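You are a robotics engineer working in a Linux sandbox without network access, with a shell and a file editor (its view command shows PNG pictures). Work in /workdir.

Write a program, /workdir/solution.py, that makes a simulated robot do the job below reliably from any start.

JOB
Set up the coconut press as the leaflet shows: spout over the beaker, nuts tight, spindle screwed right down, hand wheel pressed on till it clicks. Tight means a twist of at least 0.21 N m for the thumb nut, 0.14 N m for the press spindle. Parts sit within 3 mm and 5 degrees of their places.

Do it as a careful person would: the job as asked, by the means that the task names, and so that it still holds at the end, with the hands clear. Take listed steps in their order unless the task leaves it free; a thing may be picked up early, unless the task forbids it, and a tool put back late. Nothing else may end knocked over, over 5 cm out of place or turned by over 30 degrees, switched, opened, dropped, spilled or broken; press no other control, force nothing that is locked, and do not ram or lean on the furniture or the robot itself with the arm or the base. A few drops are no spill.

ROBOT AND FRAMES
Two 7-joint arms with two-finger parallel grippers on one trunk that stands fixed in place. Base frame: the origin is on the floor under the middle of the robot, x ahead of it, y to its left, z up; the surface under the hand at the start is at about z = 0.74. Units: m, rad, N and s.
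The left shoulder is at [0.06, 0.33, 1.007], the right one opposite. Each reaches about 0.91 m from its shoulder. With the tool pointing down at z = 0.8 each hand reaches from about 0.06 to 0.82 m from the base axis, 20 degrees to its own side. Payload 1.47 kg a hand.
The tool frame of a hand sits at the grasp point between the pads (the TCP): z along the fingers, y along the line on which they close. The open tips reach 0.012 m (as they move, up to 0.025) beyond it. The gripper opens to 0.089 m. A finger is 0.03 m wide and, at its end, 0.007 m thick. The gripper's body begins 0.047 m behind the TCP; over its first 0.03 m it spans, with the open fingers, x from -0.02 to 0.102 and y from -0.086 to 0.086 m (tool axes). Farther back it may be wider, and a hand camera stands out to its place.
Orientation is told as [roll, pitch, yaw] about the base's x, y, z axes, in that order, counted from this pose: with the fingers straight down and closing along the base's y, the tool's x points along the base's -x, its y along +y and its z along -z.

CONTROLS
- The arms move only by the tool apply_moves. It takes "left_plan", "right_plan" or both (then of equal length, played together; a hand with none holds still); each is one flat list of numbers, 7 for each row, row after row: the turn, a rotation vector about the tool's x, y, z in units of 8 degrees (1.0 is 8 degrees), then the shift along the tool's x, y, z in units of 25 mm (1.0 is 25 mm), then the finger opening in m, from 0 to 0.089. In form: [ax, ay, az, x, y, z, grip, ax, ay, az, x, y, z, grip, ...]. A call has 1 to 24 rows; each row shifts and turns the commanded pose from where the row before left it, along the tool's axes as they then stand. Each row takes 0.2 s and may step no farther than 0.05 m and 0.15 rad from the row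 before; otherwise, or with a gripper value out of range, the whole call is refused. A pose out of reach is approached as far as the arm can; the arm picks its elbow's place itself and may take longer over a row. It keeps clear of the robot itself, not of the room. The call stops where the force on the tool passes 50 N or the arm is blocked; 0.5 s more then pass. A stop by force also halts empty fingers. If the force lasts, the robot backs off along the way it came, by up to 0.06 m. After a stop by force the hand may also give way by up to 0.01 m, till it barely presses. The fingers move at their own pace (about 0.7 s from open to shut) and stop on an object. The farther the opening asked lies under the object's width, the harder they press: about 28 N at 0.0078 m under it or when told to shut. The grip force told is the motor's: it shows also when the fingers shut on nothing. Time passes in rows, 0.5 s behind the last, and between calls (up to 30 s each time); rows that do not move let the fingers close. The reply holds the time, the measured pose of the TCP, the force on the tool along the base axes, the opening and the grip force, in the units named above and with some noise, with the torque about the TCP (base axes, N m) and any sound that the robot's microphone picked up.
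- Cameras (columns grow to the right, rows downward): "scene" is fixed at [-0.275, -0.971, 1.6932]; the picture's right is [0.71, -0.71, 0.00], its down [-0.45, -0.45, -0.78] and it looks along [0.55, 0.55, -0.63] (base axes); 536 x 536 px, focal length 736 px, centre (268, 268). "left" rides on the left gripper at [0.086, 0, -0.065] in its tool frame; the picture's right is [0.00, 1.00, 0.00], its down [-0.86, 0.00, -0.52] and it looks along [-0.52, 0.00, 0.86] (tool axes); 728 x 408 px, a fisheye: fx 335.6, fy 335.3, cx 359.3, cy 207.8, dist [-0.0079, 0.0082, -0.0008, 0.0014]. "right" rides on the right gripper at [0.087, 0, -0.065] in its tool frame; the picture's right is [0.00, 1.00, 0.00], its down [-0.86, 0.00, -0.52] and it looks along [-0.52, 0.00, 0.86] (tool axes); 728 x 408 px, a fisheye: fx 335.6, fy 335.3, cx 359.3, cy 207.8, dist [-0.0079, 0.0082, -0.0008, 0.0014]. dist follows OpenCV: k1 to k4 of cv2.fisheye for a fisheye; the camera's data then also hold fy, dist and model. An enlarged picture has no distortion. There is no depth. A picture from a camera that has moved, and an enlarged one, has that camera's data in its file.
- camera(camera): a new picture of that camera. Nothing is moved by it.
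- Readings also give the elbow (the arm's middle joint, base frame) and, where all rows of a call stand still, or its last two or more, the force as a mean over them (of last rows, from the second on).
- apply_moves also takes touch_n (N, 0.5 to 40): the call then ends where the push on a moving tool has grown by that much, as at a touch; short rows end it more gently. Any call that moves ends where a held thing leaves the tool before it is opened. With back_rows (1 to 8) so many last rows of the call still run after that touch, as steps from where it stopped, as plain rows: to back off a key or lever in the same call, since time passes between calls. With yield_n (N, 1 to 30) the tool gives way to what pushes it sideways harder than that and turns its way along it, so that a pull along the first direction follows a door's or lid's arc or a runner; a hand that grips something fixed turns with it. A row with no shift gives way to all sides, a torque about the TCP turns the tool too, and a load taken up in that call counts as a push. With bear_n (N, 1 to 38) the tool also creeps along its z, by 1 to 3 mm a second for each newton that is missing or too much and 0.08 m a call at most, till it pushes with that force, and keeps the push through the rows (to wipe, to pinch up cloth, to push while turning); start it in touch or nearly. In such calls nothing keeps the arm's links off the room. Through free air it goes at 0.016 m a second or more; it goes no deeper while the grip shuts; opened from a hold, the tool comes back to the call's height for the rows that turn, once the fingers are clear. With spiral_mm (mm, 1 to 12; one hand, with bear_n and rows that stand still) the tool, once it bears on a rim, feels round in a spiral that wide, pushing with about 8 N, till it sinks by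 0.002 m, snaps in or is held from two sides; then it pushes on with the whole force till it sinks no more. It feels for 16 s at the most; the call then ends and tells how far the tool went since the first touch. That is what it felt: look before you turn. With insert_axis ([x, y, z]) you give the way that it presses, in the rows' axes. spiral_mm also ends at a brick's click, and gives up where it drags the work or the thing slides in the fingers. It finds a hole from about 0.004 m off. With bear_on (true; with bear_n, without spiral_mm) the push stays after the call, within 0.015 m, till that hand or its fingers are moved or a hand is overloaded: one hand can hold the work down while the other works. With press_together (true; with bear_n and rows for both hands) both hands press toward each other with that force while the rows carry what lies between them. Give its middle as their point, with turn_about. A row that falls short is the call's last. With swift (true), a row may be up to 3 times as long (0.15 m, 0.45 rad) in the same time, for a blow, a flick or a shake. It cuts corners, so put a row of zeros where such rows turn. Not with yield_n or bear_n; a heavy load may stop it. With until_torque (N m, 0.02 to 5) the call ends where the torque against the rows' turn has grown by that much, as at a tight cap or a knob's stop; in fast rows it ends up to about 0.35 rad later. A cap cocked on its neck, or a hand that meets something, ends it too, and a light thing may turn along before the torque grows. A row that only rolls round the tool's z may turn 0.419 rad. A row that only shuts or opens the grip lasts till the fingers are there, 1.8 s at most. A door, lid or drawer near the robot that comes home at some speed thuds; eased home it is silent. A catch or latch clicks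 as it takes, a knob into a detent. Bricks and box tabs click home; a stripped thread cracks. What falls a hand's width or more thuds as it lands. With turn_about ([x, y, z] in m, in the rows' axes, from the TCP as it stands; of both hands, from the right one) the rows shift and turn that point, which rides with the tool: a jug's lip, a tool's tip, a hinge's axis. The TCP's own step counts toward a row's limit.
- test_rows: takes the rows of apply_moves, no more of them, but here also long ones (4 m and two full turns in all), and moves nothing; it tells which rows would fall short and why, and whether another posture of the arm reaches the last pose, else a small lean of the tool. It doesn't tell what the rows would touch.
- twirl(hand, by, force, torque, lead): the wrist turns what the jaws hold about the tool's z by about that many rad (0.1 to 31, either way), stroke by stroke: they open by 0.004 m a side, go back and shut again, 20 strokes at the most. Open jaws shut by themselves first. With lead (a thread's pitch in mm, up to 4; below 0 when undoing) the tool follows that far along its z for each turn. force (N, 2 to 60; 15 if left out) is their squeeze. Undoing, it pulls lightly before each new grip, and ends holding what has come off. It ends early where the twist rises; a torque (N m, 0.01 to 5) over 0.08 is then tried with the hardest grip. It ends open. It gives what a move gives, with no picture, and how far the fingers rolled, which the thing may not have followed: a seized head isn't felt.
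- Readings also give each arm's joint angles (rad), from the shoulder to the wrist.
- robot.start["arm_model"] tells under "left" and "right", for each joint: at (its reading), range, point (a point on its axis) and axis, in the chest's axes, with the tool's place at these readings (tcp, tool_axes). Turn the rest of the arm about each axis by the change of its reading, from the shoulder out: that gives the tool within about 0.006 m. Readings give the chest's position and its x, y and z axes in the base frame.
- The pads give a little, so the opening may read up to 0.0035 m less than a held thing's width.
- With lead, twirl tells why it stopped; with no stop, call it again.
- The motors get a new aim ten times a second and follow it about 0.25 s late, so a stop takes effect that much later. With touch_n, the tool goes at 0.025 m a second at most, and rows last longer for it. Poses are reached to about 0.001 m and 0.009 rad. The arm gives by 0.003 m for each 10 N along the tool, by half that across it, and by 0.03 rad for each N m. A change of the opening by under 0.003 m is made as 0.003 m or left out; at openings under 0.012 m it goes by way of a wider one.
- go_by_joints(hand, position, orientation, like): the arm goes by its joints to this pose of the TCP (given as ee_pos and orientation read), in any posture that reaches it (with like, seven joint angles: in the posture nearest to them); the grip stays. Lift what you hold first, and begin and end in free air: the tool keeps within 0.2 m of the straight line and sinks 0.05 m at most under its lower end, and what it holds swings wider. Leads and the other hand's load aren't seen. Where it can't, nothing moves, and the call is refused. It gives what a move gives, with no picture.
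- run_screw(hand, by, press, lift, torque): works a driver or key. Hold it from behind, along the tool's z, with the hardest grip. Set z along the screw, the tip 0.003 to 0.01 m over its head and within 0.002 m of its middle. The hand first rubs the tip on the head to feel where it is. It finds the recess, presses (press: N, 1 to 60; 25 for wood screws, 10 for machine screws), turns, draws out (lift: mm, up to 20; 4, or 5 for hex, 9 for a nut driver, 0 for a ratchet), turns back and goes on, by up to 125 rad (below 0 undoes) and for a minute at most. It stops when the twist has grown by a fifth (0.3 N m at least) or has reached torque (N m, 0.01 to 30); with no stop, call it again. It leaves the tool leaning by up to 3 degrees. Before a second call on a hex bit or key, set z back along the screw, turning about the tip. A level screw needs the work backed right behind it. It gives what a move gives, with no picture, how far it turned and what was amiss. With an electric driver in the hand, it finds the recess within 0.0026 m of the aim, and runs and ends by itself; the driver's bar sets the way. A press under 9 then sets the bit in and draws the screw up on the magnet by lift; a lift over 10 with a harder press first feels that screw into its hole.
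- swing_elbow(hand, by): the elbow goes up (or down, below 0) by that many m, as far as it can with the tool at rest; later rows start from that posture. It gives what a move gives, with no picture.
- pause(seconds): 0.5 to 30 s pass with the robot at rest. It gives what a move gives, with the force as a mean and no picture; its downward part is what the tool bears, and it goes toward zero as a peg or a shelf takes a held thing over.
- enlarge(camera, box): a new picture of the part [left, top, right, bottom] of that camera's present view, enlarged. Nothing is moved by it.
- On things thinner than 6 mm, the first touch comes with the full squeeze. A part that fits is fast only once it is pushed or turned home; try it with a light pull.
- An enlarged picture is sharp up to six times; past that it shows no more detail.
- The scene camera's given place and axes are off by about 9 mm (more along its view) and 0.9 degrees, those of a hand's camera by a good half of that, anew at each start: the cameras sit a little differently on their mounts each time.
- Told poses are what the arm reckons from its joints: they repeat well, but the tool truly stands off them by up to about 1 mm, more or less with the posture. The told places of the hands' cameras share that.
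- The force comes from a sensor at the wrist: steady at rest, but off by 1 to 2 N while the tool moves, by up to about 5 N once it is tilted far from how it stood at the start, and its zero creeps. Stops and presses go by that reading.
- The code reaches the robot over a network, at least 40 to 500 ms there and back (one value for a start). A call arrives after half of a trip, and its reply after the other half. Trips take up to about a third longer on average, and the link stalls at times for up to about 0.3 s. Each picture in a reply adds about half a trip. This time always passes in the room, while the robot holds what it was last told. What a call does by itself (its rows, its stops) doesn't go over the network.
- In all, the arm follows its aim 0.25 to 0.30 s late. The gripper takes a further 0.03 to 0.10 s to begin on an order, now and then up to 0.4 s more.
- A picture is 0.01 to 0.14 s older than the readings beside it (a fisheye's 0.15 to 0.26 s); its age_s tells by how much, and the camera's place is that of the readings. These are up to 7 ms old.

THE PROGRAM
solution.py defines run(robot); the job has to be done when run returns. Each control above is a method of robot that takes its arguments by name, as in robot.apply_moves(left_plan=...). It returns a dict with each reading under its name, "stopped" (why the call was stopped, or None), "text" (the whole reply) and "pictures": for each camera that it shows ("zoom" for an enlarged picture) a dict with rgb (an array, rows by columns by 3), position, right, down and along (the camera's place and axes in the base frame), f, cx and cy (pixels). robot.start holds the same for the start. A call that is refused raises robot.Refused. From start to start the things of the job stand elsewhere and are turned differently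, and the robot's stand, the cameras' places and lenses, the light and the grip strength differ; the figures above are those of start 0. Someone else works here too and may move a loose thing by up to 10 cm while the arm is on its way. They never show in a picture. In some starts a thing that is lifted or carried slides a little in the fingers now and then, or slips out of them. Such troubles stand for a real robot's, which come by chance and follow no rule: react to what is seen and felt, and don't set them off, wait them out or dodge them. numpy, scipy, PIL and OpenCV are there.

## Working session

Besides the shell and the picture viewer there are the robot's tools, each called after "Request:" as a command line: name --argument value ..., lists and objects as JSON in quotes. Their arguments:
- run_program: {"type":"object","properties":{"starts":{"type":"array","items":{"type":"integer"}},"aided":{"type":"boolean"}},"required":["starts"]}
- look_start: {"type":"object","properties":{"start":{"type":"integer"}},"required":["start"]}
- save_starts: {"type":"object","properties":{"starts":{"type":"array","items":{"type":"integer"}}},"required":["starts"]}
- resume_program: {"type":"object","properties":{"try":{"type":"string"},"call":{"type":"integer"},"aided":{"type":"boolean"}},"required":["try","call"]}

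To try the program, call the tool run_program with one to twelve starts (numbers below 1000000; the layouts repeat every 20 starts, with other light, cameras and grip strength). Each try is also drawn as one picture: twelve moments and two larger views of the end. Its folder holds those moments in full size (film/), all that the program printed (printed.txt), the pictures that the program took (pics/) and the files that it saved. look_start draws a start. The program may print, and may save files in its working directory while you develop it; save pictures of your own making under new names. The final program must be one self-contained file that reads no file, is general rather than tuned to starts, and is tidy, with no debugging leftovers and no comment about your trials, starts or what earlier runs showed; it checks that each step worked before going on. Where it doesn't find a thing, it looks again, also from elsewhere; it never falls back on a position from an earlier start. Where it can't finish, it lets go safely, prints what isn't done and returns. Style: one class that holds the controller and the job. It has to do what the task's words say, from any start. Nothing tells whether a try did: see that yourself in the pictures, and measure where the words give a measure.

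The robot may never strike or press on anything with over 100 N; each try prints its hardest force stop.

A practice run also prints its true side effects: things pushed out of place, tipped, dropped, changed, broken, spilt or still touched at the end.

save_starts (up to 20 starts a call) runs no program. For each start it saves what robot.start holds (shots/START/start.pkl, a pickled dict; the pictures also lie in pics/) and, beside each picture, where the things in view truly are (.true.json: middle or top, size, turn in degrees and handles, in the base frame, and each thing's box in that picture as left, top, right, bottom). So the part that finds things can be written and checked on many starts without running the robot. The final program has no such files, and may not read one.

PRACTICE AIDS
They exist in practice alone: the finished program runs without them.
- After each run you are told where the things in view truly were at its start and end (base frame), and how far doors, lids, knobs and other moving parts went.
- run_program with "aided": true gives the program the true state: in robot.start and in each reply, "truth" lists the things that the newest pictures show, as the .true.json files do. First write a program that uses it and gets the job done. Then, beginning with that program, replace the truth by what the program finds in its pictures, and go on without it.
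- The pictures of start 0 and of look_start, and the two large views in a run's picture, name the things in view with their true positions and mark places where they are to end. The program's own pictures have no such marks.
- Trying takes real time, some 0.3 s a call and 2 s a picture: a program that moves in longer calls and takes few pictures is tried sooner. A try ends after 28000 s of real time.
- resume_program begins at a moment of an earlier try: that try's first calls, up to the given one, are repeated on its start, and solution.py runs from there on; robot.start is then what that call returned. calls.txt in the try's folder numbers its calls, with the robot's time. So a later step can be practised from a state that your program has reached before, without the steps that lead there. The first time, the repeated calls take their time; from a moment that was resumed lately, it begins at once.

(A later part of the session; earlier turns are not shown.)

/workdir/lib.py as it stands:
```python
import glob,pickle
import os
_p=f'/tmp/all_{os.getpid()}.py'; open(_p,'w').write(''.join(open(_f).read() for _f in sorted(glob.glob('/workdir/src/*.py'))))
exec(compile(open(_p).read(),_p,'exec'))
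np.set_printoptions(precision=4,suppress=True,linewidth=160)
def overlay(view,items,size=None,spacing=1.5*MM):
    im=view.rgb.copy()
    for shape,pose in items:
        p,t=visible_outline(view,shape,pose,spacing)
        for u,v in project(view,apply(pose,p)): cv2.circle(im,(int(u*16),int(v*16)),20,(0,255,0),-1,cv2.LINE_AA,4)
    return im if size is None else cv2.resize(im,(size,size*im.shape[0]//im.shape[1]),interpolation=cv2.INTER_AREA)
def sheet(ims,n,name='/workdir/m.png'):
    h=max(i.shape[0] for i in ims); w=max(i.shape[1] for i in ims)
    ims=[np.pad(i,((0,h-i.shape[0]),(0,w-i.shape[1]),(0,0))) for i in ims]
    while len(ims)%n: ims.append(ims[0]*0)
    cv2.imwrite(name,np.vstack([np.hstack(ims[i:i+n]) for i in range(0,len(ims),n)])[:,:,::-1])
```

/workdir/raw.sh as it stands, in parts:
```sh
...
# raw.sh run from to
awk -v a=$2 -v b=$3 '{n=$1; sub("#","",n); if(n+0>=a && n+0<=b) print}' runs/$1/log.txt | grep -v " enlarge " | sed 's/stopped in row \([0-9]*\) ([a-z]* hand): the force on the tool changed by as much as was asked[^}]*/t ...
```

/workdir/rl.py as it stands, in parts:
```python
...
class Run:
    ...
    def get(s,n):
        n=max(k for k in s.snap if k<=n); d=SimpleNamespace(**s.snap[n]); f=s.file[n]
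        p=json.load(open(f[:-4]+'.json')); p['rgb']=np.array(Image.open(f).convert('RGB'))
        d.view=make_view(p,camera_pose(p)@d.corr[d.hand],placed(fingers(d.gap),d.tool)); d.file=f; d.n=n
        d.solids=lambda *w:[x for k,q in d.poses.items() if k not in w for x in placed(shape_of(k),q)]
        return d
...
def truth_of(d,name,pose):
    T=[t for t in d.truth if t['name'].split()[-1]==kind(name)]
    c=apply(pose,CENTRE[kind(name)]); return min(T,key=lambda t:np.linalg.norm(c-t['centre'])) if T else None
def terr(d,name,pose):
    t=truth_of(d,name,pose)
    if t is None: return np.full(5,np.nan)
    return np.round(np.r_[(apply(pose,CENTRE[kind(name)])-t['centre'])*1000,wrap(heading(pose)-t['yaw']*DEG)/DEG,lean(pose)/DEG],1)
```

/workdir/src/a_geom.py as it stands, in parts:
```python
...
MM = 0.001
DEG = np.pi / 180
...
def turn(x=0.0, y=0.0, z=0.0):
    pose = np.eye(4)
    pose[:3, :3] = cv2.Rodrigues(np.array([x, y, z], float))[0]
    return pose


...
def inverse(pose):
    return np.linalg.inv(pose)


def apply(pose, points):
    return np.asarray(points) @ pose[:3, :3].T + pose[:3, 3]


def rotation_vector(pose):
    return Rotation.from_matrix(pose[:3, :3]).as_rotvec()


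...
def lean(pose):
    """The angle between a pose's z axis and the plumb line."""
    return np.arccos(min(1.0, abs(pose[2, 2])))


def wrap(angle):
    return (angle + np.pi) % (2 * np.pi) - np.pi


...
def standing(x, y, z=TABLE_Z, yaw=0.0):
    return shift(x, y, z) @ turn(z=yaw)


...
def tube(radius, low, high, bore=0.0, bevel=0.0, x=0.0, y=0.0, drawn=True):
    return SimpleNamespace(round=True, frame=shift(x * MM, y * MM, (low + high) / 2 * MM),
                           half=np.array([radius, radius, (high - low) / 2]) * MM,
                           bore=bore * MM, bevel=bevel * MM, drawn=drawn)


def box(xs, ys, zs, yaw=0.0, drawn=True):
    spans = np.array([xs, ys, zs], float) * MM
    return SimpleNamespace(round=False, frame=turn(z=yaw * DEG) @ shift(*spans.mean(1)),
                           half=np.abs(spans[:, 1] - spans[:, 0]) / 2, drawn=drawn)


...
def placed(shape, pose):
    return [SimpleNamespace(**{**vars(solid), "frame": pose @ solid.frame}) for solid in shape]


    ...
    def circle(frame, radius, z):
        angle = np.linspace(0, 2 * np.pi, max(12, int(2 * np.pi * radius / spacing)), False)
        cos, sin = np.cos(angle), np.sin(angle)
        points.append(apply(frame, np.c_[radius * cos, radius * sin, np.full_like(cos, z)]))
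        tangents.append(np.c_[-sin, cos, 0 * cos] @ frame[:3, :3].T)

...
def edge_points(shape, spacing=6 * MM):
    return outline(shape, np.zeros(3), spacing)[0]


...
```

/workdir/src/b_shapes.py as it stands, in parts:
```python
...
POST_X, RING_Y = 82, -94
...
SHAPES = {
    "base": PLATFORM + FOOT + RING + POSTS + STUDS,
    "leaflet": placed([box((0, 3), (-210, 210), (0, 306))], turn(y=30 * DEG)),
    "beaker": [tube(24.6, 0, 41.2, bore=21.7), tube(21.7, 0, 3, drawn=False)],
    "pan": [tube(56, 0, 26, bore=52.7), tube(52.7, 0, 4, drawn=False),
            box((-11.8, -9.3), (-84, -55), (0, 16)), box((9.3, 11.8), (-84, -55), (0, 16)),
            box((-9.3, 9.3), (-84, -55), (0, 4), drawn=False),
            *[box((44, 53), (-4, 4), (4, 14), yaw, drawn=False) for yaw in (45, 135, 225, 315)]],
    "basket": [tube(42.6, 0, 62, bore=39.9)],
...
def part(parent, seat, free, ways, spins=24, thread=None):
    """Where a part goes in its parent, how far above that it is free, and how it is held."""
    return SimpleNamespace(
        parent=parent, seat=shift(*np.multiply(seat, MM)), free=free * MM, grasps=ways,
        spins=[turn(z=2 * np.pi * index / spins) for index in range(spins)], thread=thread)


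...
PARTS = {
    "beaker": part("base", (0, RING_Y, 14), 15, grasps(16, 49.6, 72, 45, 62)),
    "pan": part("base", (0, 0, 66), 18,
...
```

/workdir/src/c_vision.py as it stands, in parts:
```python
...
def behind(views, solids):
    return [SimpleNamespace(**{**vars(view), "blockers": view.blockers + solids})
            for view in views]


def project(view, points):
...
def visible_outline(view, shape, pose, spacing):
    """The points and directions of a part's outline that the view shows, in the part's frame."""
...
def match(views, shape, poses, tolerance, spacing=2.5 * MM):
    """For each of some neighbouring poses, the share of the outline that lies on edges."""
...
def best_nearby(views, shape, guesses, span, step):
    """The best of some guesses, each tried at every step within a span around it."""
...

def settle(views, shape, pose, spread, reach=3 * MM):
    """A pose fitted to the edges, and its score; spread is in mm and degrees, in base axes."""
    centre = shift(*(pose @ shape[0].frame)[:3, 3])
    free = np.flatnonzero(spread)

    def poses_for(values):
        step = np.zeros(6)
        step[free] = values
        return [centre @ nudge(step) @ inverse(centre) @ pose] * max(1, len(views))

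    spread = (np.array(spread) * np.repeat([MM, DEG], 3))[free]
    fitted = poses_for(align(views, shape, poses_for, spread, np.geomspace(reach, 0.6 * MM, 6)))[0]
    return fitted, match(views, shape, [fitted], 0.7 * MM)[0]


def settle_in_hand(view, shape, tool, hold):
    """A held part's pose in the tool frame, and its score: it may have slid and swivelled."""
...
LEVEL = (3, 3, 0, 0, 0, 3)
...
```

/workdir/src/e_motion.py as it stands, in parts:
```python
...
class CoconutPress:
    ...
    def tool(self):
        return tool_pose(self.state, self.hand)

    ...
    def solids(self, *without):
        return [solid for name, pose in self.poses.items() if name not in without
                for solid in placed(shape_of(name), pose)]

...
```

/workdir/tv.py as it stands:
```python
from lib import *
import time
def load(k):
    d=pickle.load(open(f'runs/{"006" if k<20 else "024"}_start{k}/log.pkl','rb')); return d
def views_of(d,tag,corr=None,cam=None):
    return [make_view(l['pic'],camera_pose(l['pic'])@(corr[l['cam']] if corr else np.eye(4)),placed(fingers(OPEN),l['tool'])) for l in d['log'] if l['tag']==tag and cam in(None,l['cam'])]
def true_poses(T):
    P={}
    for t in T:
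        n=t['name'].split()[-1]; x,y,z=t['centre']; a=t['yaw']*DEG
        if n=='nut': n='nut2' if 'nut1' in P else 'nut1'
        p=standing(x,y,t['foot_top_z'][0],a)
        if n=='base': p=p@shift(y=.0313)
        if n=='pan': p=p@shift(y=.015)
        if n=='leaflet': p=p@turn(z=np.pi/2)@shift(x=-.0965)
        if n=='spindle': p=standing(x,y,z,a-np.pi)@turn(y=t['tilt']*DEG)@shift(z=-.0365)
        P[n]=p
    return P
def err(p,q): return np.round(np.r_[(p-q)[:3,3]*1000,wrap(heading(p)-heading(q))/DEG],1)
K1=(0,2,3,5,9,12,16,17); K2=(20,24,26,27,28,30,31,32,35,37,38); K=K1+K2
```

View /workdir/m.png

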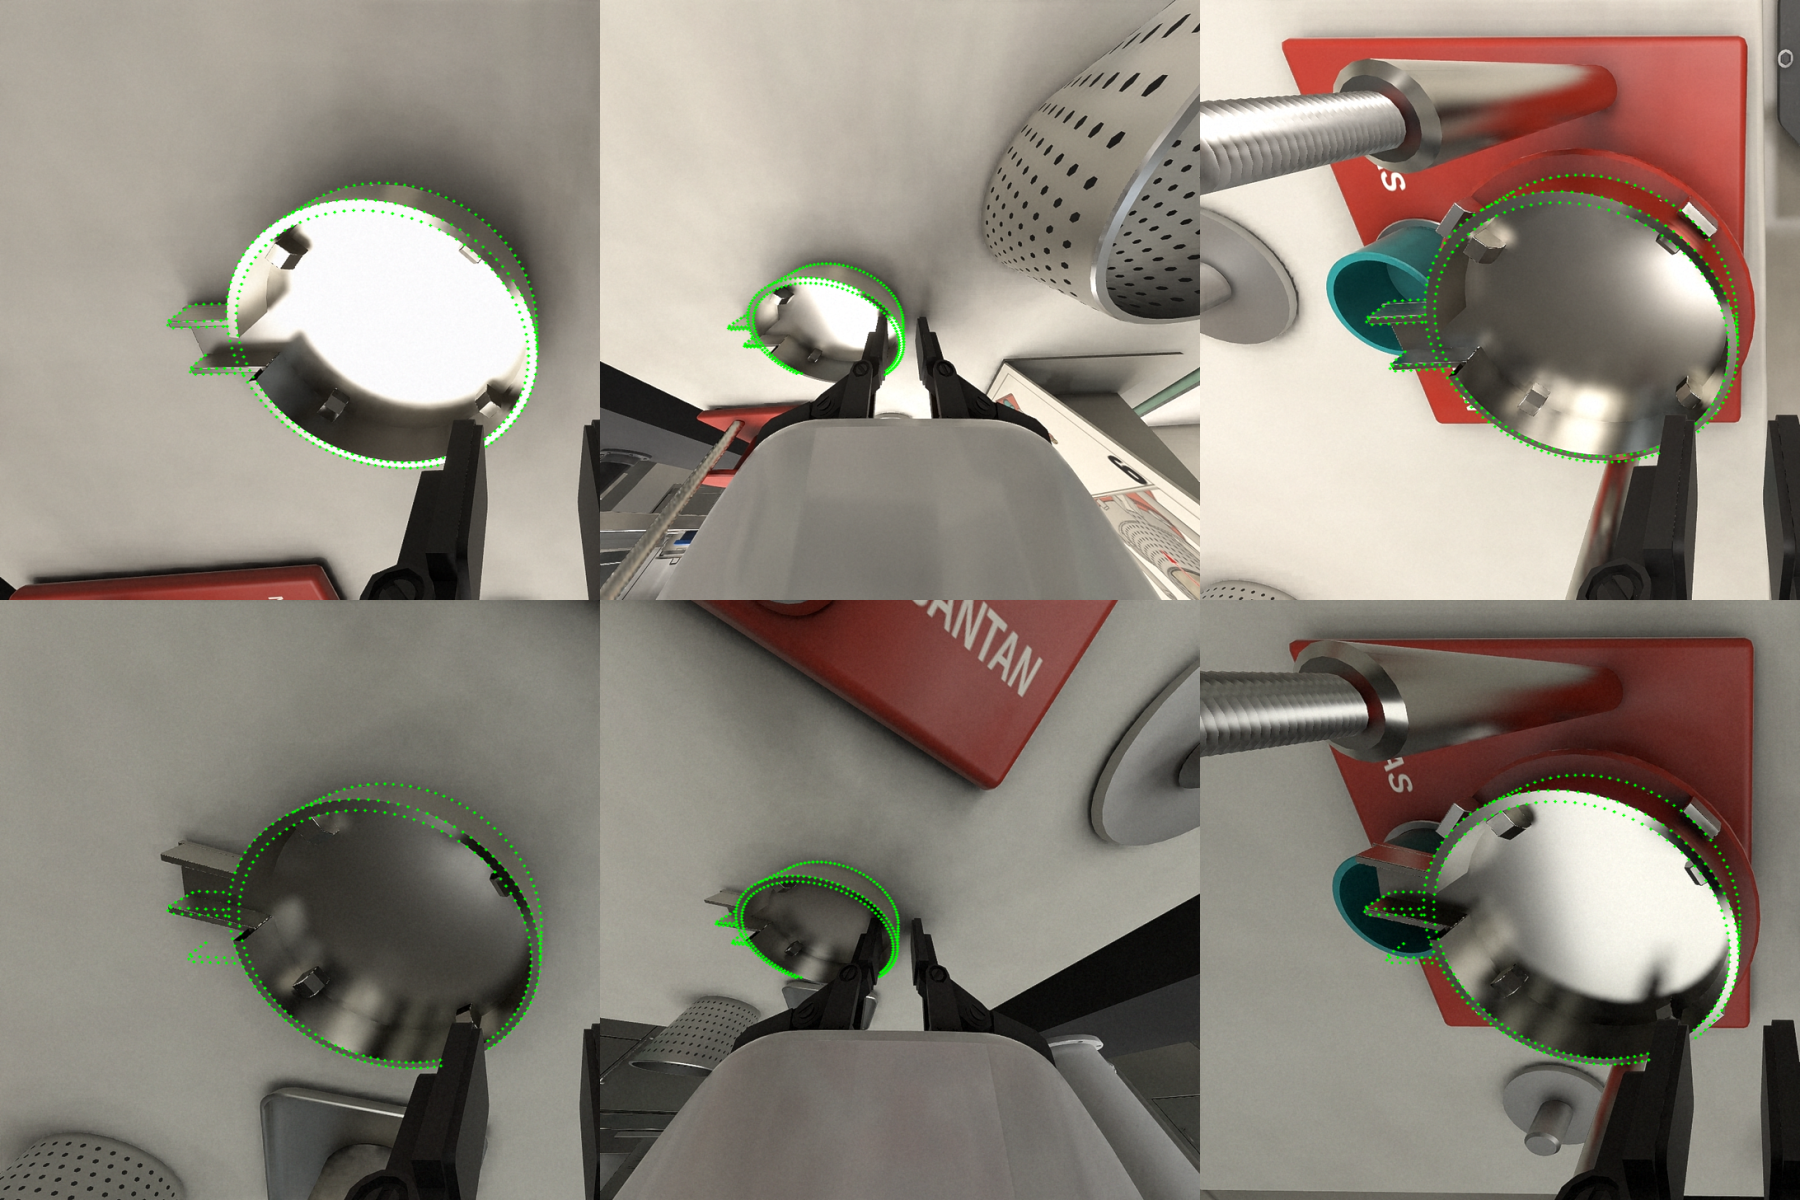

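```bash
cd /workdir && cat > t.py <<'E'
from rl import *
import re
for r in ('025_start9',):
    R=Run(r); L={int(m[1]):m[2] for m in re.finditer(r"#(\d+) enlarge .*'box': (\[.*\])",open(R.dir+'/log.txt').read())}
    for n in L:
        p=json.load(open(R.file[n][:-4]+'.json')); print(n,L[n],p['f'],p['cx'],p['cy'])
ims=[]
for r,ns in (('025_start9',(129,149)),('025_start3',(118,)),('025_start28',(104,))):
    R=Run(r)
    for n in ns:
        d=R.get(n); v=behind([d.view],d.solids('pan')); S=SHAPES['pan']
        t=truth_of(d,'pan',d.poses['pan']); p=d.poses['pan']; p=standing(*p[:2,3],t['foot_top_z'][0],t['yaw']*DEG)
        p,s=settle(v,S,p,(3,3,0,0,0,.3))
        S2=[SimpleNamespace(**{**vars(x),'drawn':True}) for x in S]
        im=overlay(d.view,[(S2,p)],None,2*MM); px=project(d.view,edge_points(placed(S,p))); a=(px.min(0)-10).clip(0).astype(int); b=(px.max(0)+10).astype(int)
        im=im[a[1]:b[1],a[0]:b[0]]; ims.append(cv2.resize(im,(1000,1000*im.shape[0]//im.shape[1])))
sheet(ims,2)
E
python3 t.py
```

```text
35 [179, 11, 534, 366] 537.3 371.2 412.3
39 [186, 0, 550, 364] 510.4 341.7 428.0
43 [184, 0, 531, 347] 542.6 368.6 449.2
47 [203, 0, 532, 329] 579.3 341.7 475.1
55 [182, 0, 542, 360] 517.9 356.9 432.4
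59 [155, 0, 543, 388] 469.3 389.4 397.9
63 [172, 0, 533, 361] 516.0 381.4 431.7
67 [182, 0, 535, 353] 531.1 366.0 441.2
74 [262, 83, 459, 280] 1144.3 359.3 465.9
77 [239, 151, 487, 399] 826.3 351.7 156.4
85 [155, 0, 563, 408] 439.5 364.6 373.0
88 [156, 0, 564, 408] 439.3 362.2 373.1
94 [242, 154, 487, 399] 837.4 346.7 149.5
100 [243, 154, 487, 398] 842.5 345.1 150.3
106 [242, 154, 485, 397] 847.8 349.8 151.4
112 [242, 153, 485, 396] 848.7 349.8 154.4
118 [244, 155, 485, 396] 856.2 346.4 149.9
124 [264, 86, 459, 281] 1159.0 355.1 458.9
129 [101, 29, 405, 333] 569.7 638.9 441.0
132 [24, 24, 408, 408] 169.7 363.9 363.9
140 [14, 0, 422, 408] 169.7 363.9 363.9
143 [0, 0, 408, 408] 169.7 363.9 363.9
149 [102, 31, 406, 335] 571.9 636.0 435.3
155 [312, 55, 565, 308] 783.4 121.8 448.6
158 [312, 80, 640, 408] 483.7 78.3 263.6
165 [253, 2, 659, 408] 350.3 160.3 371.2
168 [243, 20, 631, 408] 406.8 190.7 347.9
174 [311, 57, 563, 309] 790.3 125.8 444.0
180 [264, 78, 458, 272] 1158.1 356.9 492.2
183 [238, 132, 487, 381] 843.0 353.5 212.1
191 [188, 32, 538, 382] 561.7 354.3 366.0
194 [210, 78, 512, 380] 677.3 359.0 305.5
```

View /workdir/m.png

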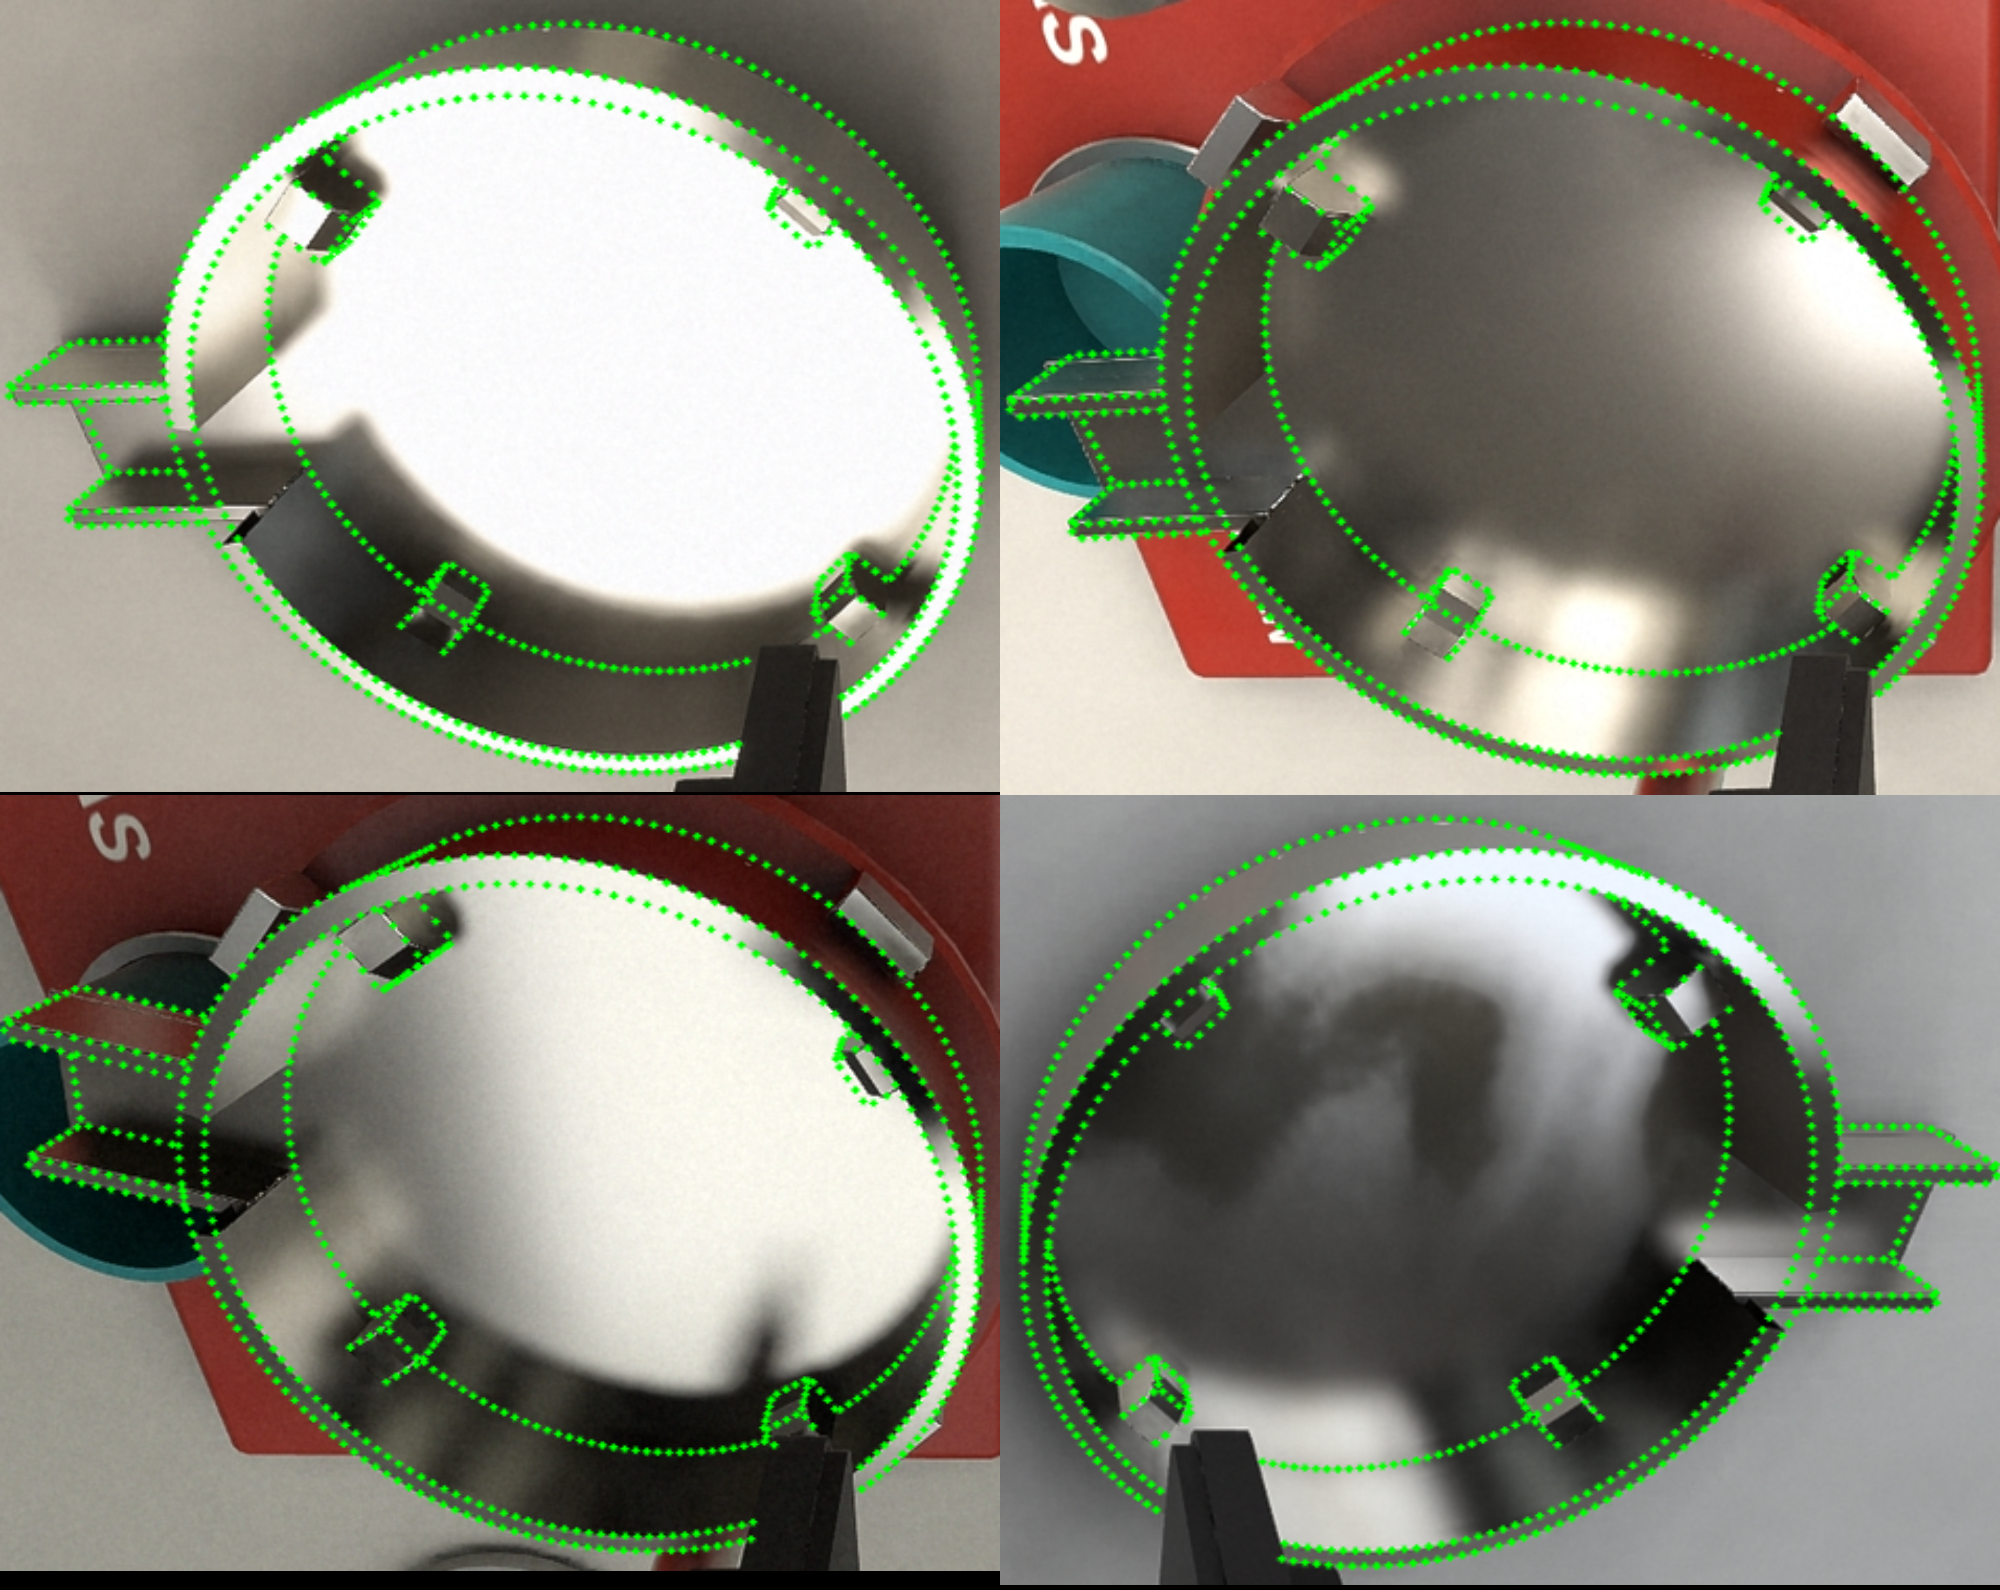

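```bash
cd /workdir && cat > t.py <<'E'
from rl import *
from scipy.optimize import minimize
D=[]
for r,ns in (('025_start9',(74,77,124)),('025_start3',(72,75,91)),('025_start28',(76,79,95))):
    R=Run(r)
    for i,n in enumerate(ns):
        d=R.get(n); v=behind([d.view],d.solids('beaker')); p=d.poses['beaker']; p=standing(*p[:2,3],.74+.014*(i==2))
        p,s=settle(v,SHAPES['beaker'],best_nearby(v,SHAPES['beaker'],[p],4*MM,MM),LEVEL); D.append((v,p))
for r,b,h in ((24.6,21.7,41.2),(24.9,22,41.2),(25,22,40),(25,22,41),(25,22.2,42),(24.8,21.9,42),(25.2,22.2,41),(25.2,22.4,40)):
    S=[tube(r,0,h,bore=b),tube(b,0,3,drawn=False)]
    F=[settle(v,S,p,(3,3,3,0,0,0),1.5*MM) for v,p in D]; G=[settle(v,S,p,(3,3,3,3,3,0),1.5*MM) for v,p in D]
    print(r,b,h,np.mean([f[1] for f in F]).round(3),np.round([(f[0]-p)[2,3]*1000 for f,(v,p) in zip(F,D)],1),np.round([lean(f[0])/DEG for f in G],1))
D=[]
for r,ns in (('025_start9',(129,149)),('025_start3',(99,118,)),('025_start28',(104,124))):
    R=Run(r)
    for n in ns:
        d=R.get(n); v=behind([d.view],d.solids('pan')); S=SHAPES['pan']
        t=truth_of(d,'pan',d.poses['pan']); p=d.poses['pan']; p=standing(*p[:2,3],t['foot_top_z'][0],t['yaw']*DEG)
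        p,s=settle(v,S,p,(3,3,0,0,0,.3)); D.append((v,p))
def S(x): return [tube(56,0,26,bore=52.7,drawn=False),tube(52.7,0,4,drawn=False)]+[box((x[0],x[1]),(-x[2],x[2]),(2,x[3]),yaw) for yaw in (45,135,225,315)]
best=sorted([(round(np.mean([match(v,S(x),[p],.5*MM,MM)[0] for v,p in D]),3),x) for x in itertools.product((43.5,44,44.5),(49.5,50.2,51,52),(3.5,4),(11,12,13))])[::-1]
print(best[:5])
E
python3 t.py
```

```text
24.6 21.7 41.2 0.87 [-0.9 -0.8  0.1 -0.6 -0.6  1.9 -0.6 -0.5  0.7] [0.6 0.3 1.1 0.5 0.2 1.6 0.4 0.5 1.5]
24.9 22 41.2 0.874 [-2.4 -1.5 -1.3 -1.7 -1.4  0.3 -2.3 -1.2 -1.1] [0.8 0.4 1.1 0.7 0.3 1.7 0.5 0.6 1.6]
25 22 40 0.862 [-0.4  0.3  1.3 -0.5  0.2  1.  -0.3  0.4  1.3] [1.  0.5 0.3 0.4 0.6 1.5 1.  0.4 1.5]
25 22 41 0.879 [-2.2 -1.3  0.3 -1.8 -1.2 -0.  -2.  -1.  -0.8] [0.9 0.6 1.  0.6 0.8 1.6 0.6 0.7 1.5]
25 22.2 42 0.869 [-4.2 -2.5 -2.8 -4.2 -2.6 -1.1 -4.3 -2.5 -3. ] [0.6 0.3 1.2 0.4 1.  1.8 0.4 0.9 1.7]
24.8 21.9 42 0.873 [-2.8 -2.1 -1.6 -2.7 -2.   0.  -2.8 -1.9 -1.3] [0.4 0.3 1.1 0.4 0.1 1.7 0.3 0.4 1.5]
25.2 22.2 41 0.865 [-3.2 -1.6 -0.6 -2.8 -1.6 -1.1 -2.8 -1.1 -0.8] [1.1 0.6 0.3 0.6 0.7 1.5 0.8 0.5 1.5]
25.2 22.4 40 0.818 [-1.3 -0.1  0.4 -1.6 -0.3 -0.2 -1.5 -0.1  0.1] [0.4 0.5 0.3 0.4 0.5 0.1 1.3 0.3 1.7]
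[(np.float64(0.256), (44, 52, 4, 11)), (np.float64(0.243), (44, 52, 4, 13)), (np.float64(0.24), (44, 49.5, 4, 11)), (np.float64(0.238), (44, 52, 4, 12)), (np.float64(0.229), (44.5, 52, 4, 13))]
```

```bash
cd /workdir && cat > t.py <<'E'
from rl import *
D=[]
for r,ns in (('025_start9',(129,149)),('025_start3',(99,118,)),('025_start28',(104,124))):
    R=Run(r)
    for n in ns:
        d=R.get(n); v=behind([d.view],d.solids('pan')); S=SHAPES['pan']
        t=truth_of(d,'pan',d.poses['pan']); p=d.poses['pan']; p=standing(*p[:2,3],t['foot_top_z'][0],t['yaw']*DEG)
        p,s=settle(v,S,p,(3,3,0,0,0,.3)); D.append((v,p))
def S(x): return [tube(56,0,26,bore=52.7,drawn=False),tube(52.7,0,4,drawn=False)]+[box((x[0],x[1]),(-x[2],x[2]),(2,x[3]),yaw) for yaw in (45,135,225,315)]
best=sorted([(round(np.mean([match(v,S(x),[p],.5*MM,MM)[0] for v,p in D]),3),x) for x in itertools.product((43.5,44,44.5),(47,48,49,50,52),(4,),(8,9,10,11,13))])[::-1]
print(best[:5])
ims=[]
for v,p in D[:2]+D[3:5]:
    for yaw in (45,135,225,315):
        c=project(v[0],apply(p@turn(z=yaw*DEG),[.048,0,.009])); k=5
        im=cv2.warpAffine(v[0].rgb,np.array([[k,0,200-k*c[0]],[0,k,200-k*c[1]]]),(400,400),flags=cv2.INTER_CUBIC)
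        pts,_=visible_outline(v[0],S(best[0][1]),p,MM)
        for u in (project(v[0],apply(p,pts))-c)*k+200: cv2.circle(im,tuple(int(a) for a in u),1,(0,255,0),-1)
        ims.append(im)
sheet(ims,4)
E
python3 t.py
```

```text
[(np.float64(0.289), (44, 52, 4, 9)), (np.float64(0.285), (44, 48, 4, 9)), (np.float64(0.284), (44, 47, 4, 9)), (np.float64(0.279), (44, 47, 4, 10)), (np.float64(0.276), (44, 52, 4, 10))]
```

View /workdir/m.png

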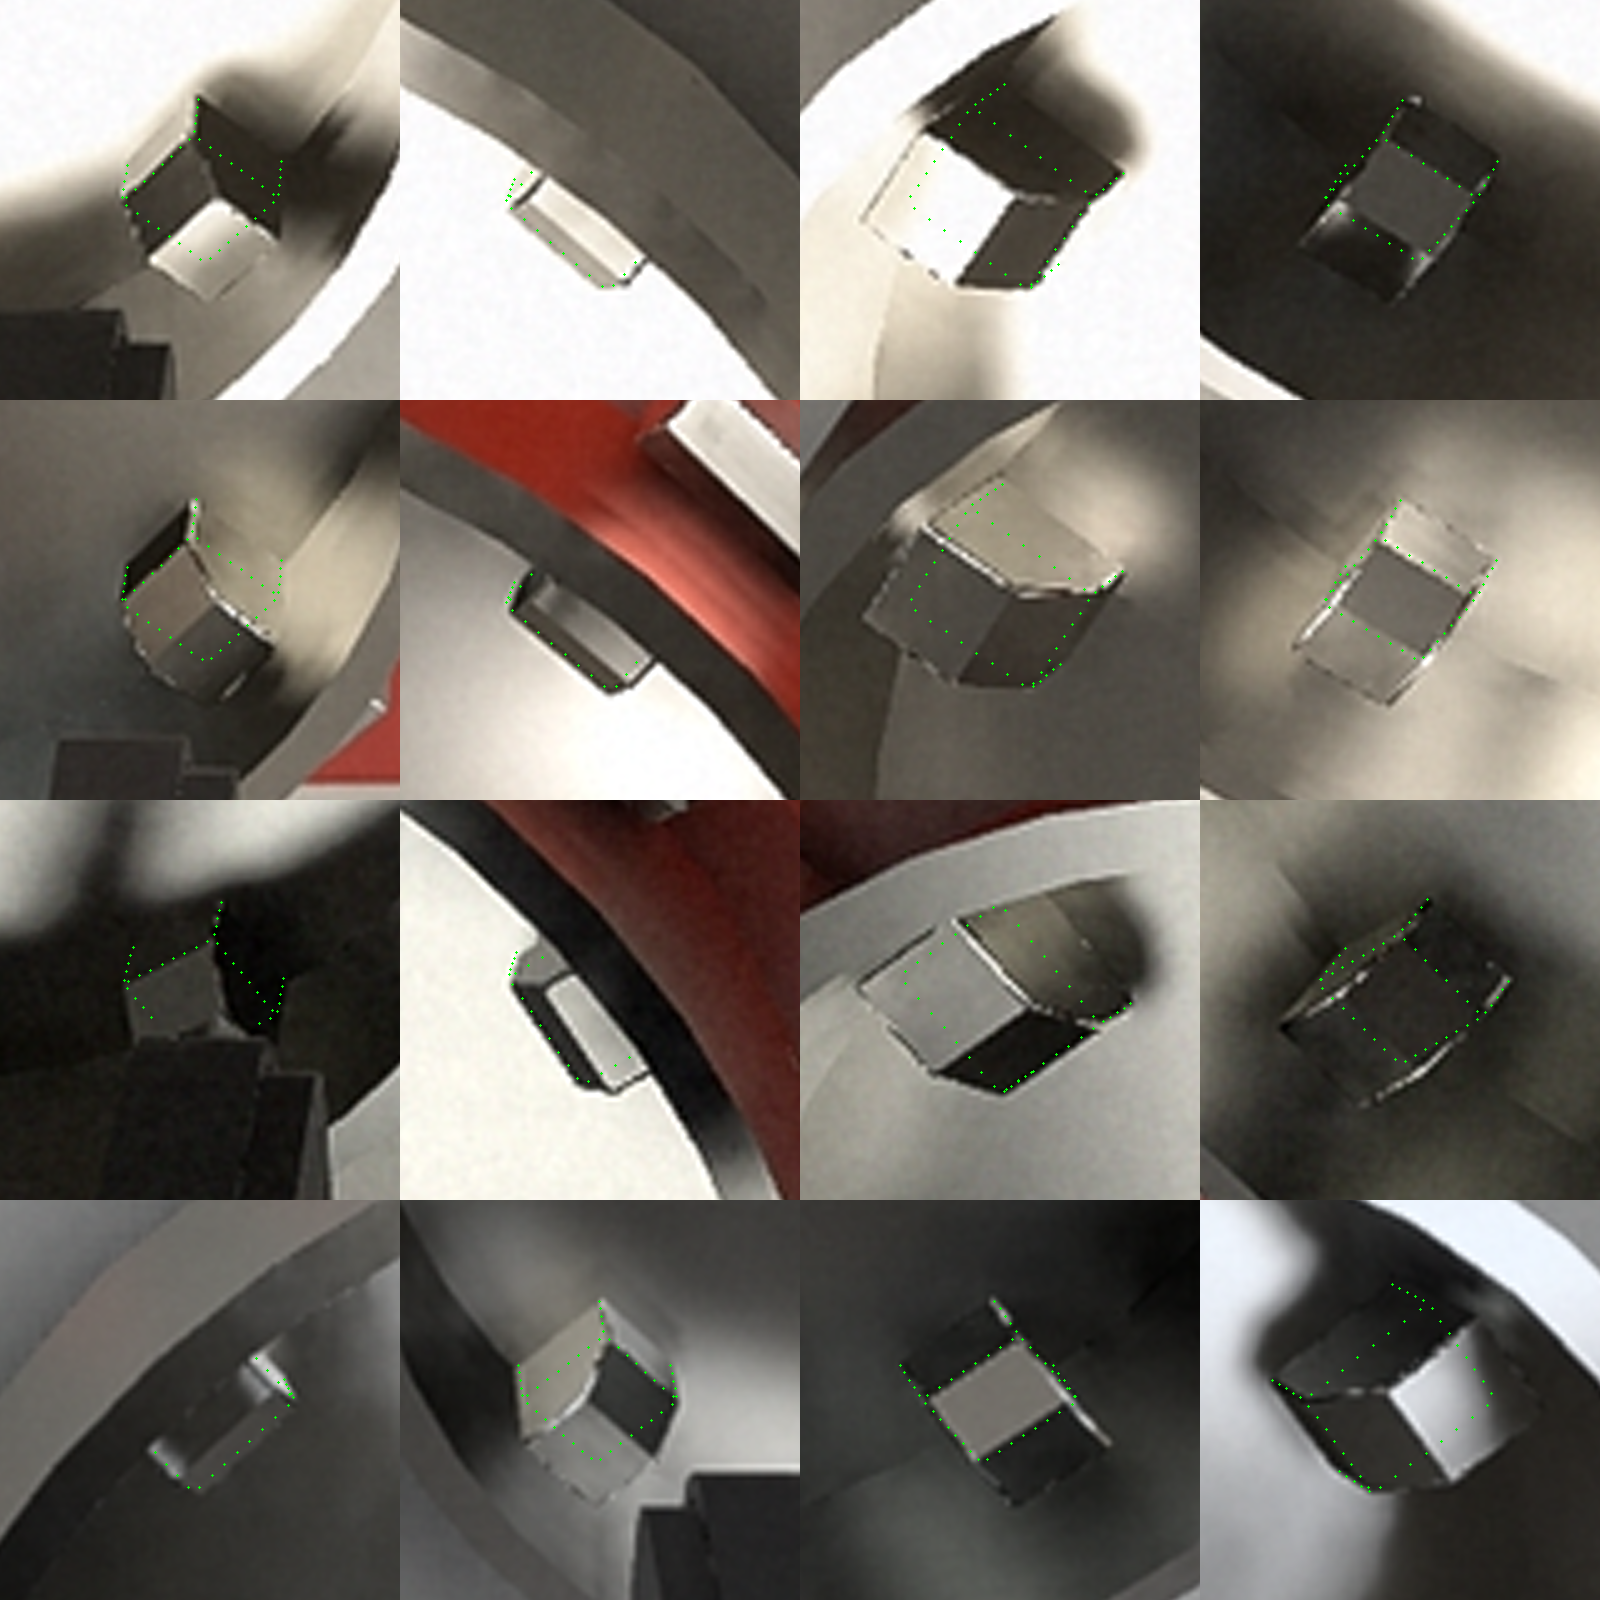

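```bash
cd /workdir && cat > ed.py <<'E'
import glob
def sub(a,b,count=1):
    hits=[f for f in sorted(glob.glob('/workdir/src/*.py')) if a in open(f).read()]
    n=sum(open(f).read().count(a) for f in hits)
    assert n==count,(n,a)
    for f in hits:
        s=open(f).read(); open(f,'w').write(s.replace(a,b))
def redef(name,text):
    """replace a whole def"""
    import re
    for f in sorted(glob.glob('/workdir/src/*.py')):
        L=open(f).read().split('\n')
        for i,l in enumerate(L):
            m=re.match(r'( *)def '+name+r'\(',l)
            if m:
                j=i+1
                while j<len(L) and (not L[j].strip() or len(L[j])-len(L[j].lstrip())>len(m[1])): j+=1
                k=j
                while not L[j-1].strip(): j-=1
                if text is None: L[i:k]=[]
                else: L[i:j]=text.strip('\n').split('\n')
                open(f,'w').write('\n'.join(L)); return
    raise KeyError(name)
E
python3 - <<'E'
from ed import *
sub('[tube(24.6, 0, 41.2, bore=21.7), tube(21.7, 0, 3, drawn=False)]','[tube(24.9, 0, 40.2, bore=21.9), tube(21.9, 0, 3, drawn=False)]')
sub('''            box((-9.3, 9.3), (-84, -55), (0, 4), drawn=False),
            *[box((44, 53), (-4, 4), (4, 14), yaw, drawn=False) for yaw in (45, 135, 225, 315)]],''','''            box((-9.3, 9.3), (-84.5, -50), (0, 3.5)),
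            *[box(radii, (-4, 4), heights, yaw) for yaw in (45, 135, 225, 315)
              for radii, heights in (((44, 47), (2, 9)), ((47, 52.5), (9, 14)))]],''')
sub('part("base", (0, RING_Y, 14), 15','part("base", (0, RING_Y, 15), 15')
sub('''def settle(views''','''def best_turn(views, shape, pose):
    """A round part's pose, turned about its axis to where its corners lie on edges."""
    corners = [SimpleNamespace(**{**vars(solid), "drawn": not solid.round}) for solid in shape]
    poses = np.array([pose @ turn(z=yaw * DEG) for yaw in np.arange(0, 360, 0.5)])
    scores = [match(views, corners, some, 0.7 * MM) for some in np.split(poses, 24)]
    return poses[np.argmax(scores)]


def settle(views''')
E
cat > t.py <<'E'
from rl import *
import tv
S=SHAPES['pan']
def scan(views,pose):
    corners = [SimpleNamespace(**{**vars(solid), "drawn": not solid.round}) for solid in S]
    poses = np.array([pose @ turn(z=yaw * DEG) for yaw in np.arange(0, 360, 0.5)])
    sc=np.concatenate([match(views, corners, some, 0.7 * MM) for some in np.split(poses, 24)])
    i=sc.argmax(); far=np.abs(wrap((np.arange(720)-i)*.5*DEG))>5*DEG
    return poses[i],round(sc[i],2),round(sc[far].max(),2)
for r,ns in (('025_start9',(129,132,149)),('025_start3',(99,102,118)),('025_start28',(104,107,124))):
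    R=Run(r)
    for n in ns:
        d=R.get(n); v=behind([d.view],d.solids('pan'))
        p,s=settle(v,S,best_nearby(v,S,[d.poses['pan']],4*MM,MM),LEVEL)
        t=time.time();q,a,b=scan(v,p);t=time.time()-t
        q,s2=settle(v,S,q,LEVEL,MM)
        print(r,n,terr(d,'pan',p),round(s,2),terr(d,'pan',q),round(s2,2),a,b,round(t,1))
for name,ss,L in (('beaker',(1,.99,.98,.97),(('025_start9',(85,88)),('025_start3',(82,85)),('025_start28',(86,89)))),('cake',(.94,.92,.9,.88),(('025_start9',(191,194)),('025_start3',(160,163)),('025_start28',(166,169))))):
  for s in ss:
    for r,ns in L:
        R=Run(r); h=R.get(ns[0]).load.hold; o=[]
        for n in ns:
            d=R.get(n); H,sc=settle_in_hand(behind([d.view],d.solids())[0],SHAPES[name],d.tool@np.diag([1,s,1,1]),h)
            o+=[((H-h)[:3,3]*1000).round(1),(rotation_vector(H@inverse(h))/DEG).round(1)[:2],round(sc,2)]
        print(name,s,r,d.gap,*o)
E
python3 t.py
```

```text
025_start9 129 [0.3 0.2 0.  0.5 0. ] 0.63 [0.3 0.2 0.  0.5 0. ] 0.64 0.5 0.39 0.4
025_start9 132 [ 0.4  0.   0.  -0.   0. ] 0.49 [0.4 0.  0.  0.  0. ] 0.49 0.3 0.19 0.4
025_start9 149 [-0.4 -0.4  1.2 -3.3  0.1] 0.45 [-0.3  0.5  1.2 -0.3  0.1] 0.55 0.43 0.31 0.4
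025_start3 99 [-1.   4.4  0.  15.8  0. ] 0.47 [0.1 0.7 0.  1.  0. ] 0.6 0.37 0.2 0.4
025_start3 102 [-0.7  4.4  0.  15.6  0. ] 0.49 [0.4 0.6 0.  0.7 0. ] 0.57 0.37 0.27 0.5
025_start3 118 [-3.9  0.7 -0.  14.6  0.1] 0.48 [-0.3  0.2 -0.   0.4  0.1] 0.61 0.42 0.23 0.3
025_start28 104 [-0.5 -0.2  0.   0.1  0. ] 0.64 [-0.5 -0.2  0.   0.1  0. ] 0.65 0.49 0.34 0.3
025_start28 107 [-0.2 -0.8  0.   0.3  0. ] 0.56 [-0.2 -0.8  0.   0.4  0. ] 0.56 0.37 0.27 0.5
025_start28 124 [-1.3 -0.2 -0.5 -0.   0.3] 0.57 [-1.3 -0.2 -0.5 -0.   0.3] 0.58 0.38 0.24 0.5
beaker 1 025_start9 0.0497 [-1.4  0.4  0.2] [0.1 0.6] 0.82 [-1.3  0.3 -0.1] [0.3 0.5] 0.8
beaker 1 025_start3 0.0495 [-0.5  0.2 -0.1] [-0.3  0.6] 0.81 [-1.   0.   0.1] [ 0.5 -0.3] 0.74
beaker 1 025_start28 0.0492 [-1.  -0.2 -0.4] [0.2 0.6] 0.78 [-0.4 -0.4 -0.5] [0. 1.] 0.74
beaker 0.99 025_start9 0.0497 [-1.1  0.4 -0. ] [0.1 0.6] 0.81 [-1.1  0.3 -0.3] [0.3 0.5] 0.81
beaker 0.99 025_start3 0.0495 [-0.2  0.2 -0.4] [-0.3  0.6] 0.8 [-0.2  0.  -0.4] [ 0.3 -0.2] 0.75
beaker 0.99 025_start28 0.0492 [-0.8 -0.2 -0.5] [0.1 0.7] 0.77 [ 0.6 -0.5 -1.1] [-0.   1.3] 0.74
beaker 0.98 025_start9 0.0497 [-0.5  0.3 -0.5] [0.1 0.7] 0.79 [-0.7  0.3 -0.6] [0.3 0.6] 0.82
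beaker 0.98 025_start3 0.0495 [ 0.8  0.1 -0.9] [-0.2  1. ] 0.79 [ 0.7 -0.  -0.9] [0.3 0.1] 0.76
beaker 0.98 025_start28 0.0492 [-0.5 -0.2 -0.7] [0.2 0.7] 0.76 [ 1.5 -0.5 -1.6] [-0.   1.7] 0.76
beaker 0.97 025_start9 0.0497 [ 1.   0.3 -1.4] [0.2 1.1] 0.75 [ 0.4  0.3 -1.3] [0.3 0.8] 0.77
beaker 0.97 025_start3 0.0495 [ 2.1 -0.  -1.7] [-0.2  1.6] 0.76 [ 1.6 -0.1 -1.5] [0.2 0.5] 0.78
beaker 0.97 025_start28 0.0492 [ 1.2 -0.3 -1.6] [0.2 1.4] 0.72 [ 2.4 -0.5 -2.2] [-0.  2.] 0.76
cake 0.94 025_start9 0.0484 [-4.7 -0.1  3.4] [ 0.3 -1.9] 0.52 [-4.9 -0.4  3.2] [ 0.3 -1.8] 0.5
cake 0.94 025_start3 0.0485 [-4.2  0.2  3.4] [ 0.1 -2. ] 0.58 [-3.1  0.1  2.9] [ 0.  -1.4] 0.59
cake 0.94 025_start28 0.0484 [-5.3  0.1  3.1] [-0.2 -2.5] 0.56 [-5.1  0.2  3.2] [-0.5 -2.2] 0.51
cake 0.92 025_start9 0.0484 [-2.8 -0.1  2.3] [ 0.3 -1.1] 0.58 [-3.2 -0.4  2.1] [ 0.2 -1.3] 0.56
cake 0.92 025_start3 0.0485 [-2.2  0.1  2.1] [-0.1 -1.1] 0.63 [-1.2 -0.   1.7] [-0.  -0.6] 0.59
cake 0.92 025_start28 0.0484 [-4.4  0.   2.4] [-0.2 -2.3] 0.59 [-4.   0.3  2.4] [-0.3 -1.8] 0.56
cake 0.9 025_start9 0.0484 [-1.1 -0.2  1.1] [ 0.2 -0.7] 0.62 [-1.4 -0.5  0.9] [ 0.3 -0.6] 0.65
cake 0.9 025_start3 0.0485 [-0.8  0.   1. ] [-0.1 -0.7] 0.64 [-0.3 -0.   0.8] [-0.2 -0.5] 0.64
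cake 0.9 025_start28 0.0484 [-1.9  0.   1. ] [-0.3 -1.1] 0.66 [-2.2  0.3  1.2] [-0.4 -1.1] 0.65
cake 0.88 025_start9 0.0484 [ 0.2 -0.1 -0.1] [ 0.1 -0.6] 0.64 [-0.2 -0.4 -0.2] [ 0.1 -0.6] 0.65
cake 0.88 025_start3 0.0485 [ 0.3 -0.1 -0. ] [ 0.  -0.4] 0.62 [ 0.1 -0.3  0.2] [-0.  -0.8] 0.63
cake 0.88 025_start28 0.0484 [-0.9  0.1 -0.1] [-0.3 -1.1] 0.67 [-1.2  0.3  0.2] [-0.4 -1.1] 0.69
```

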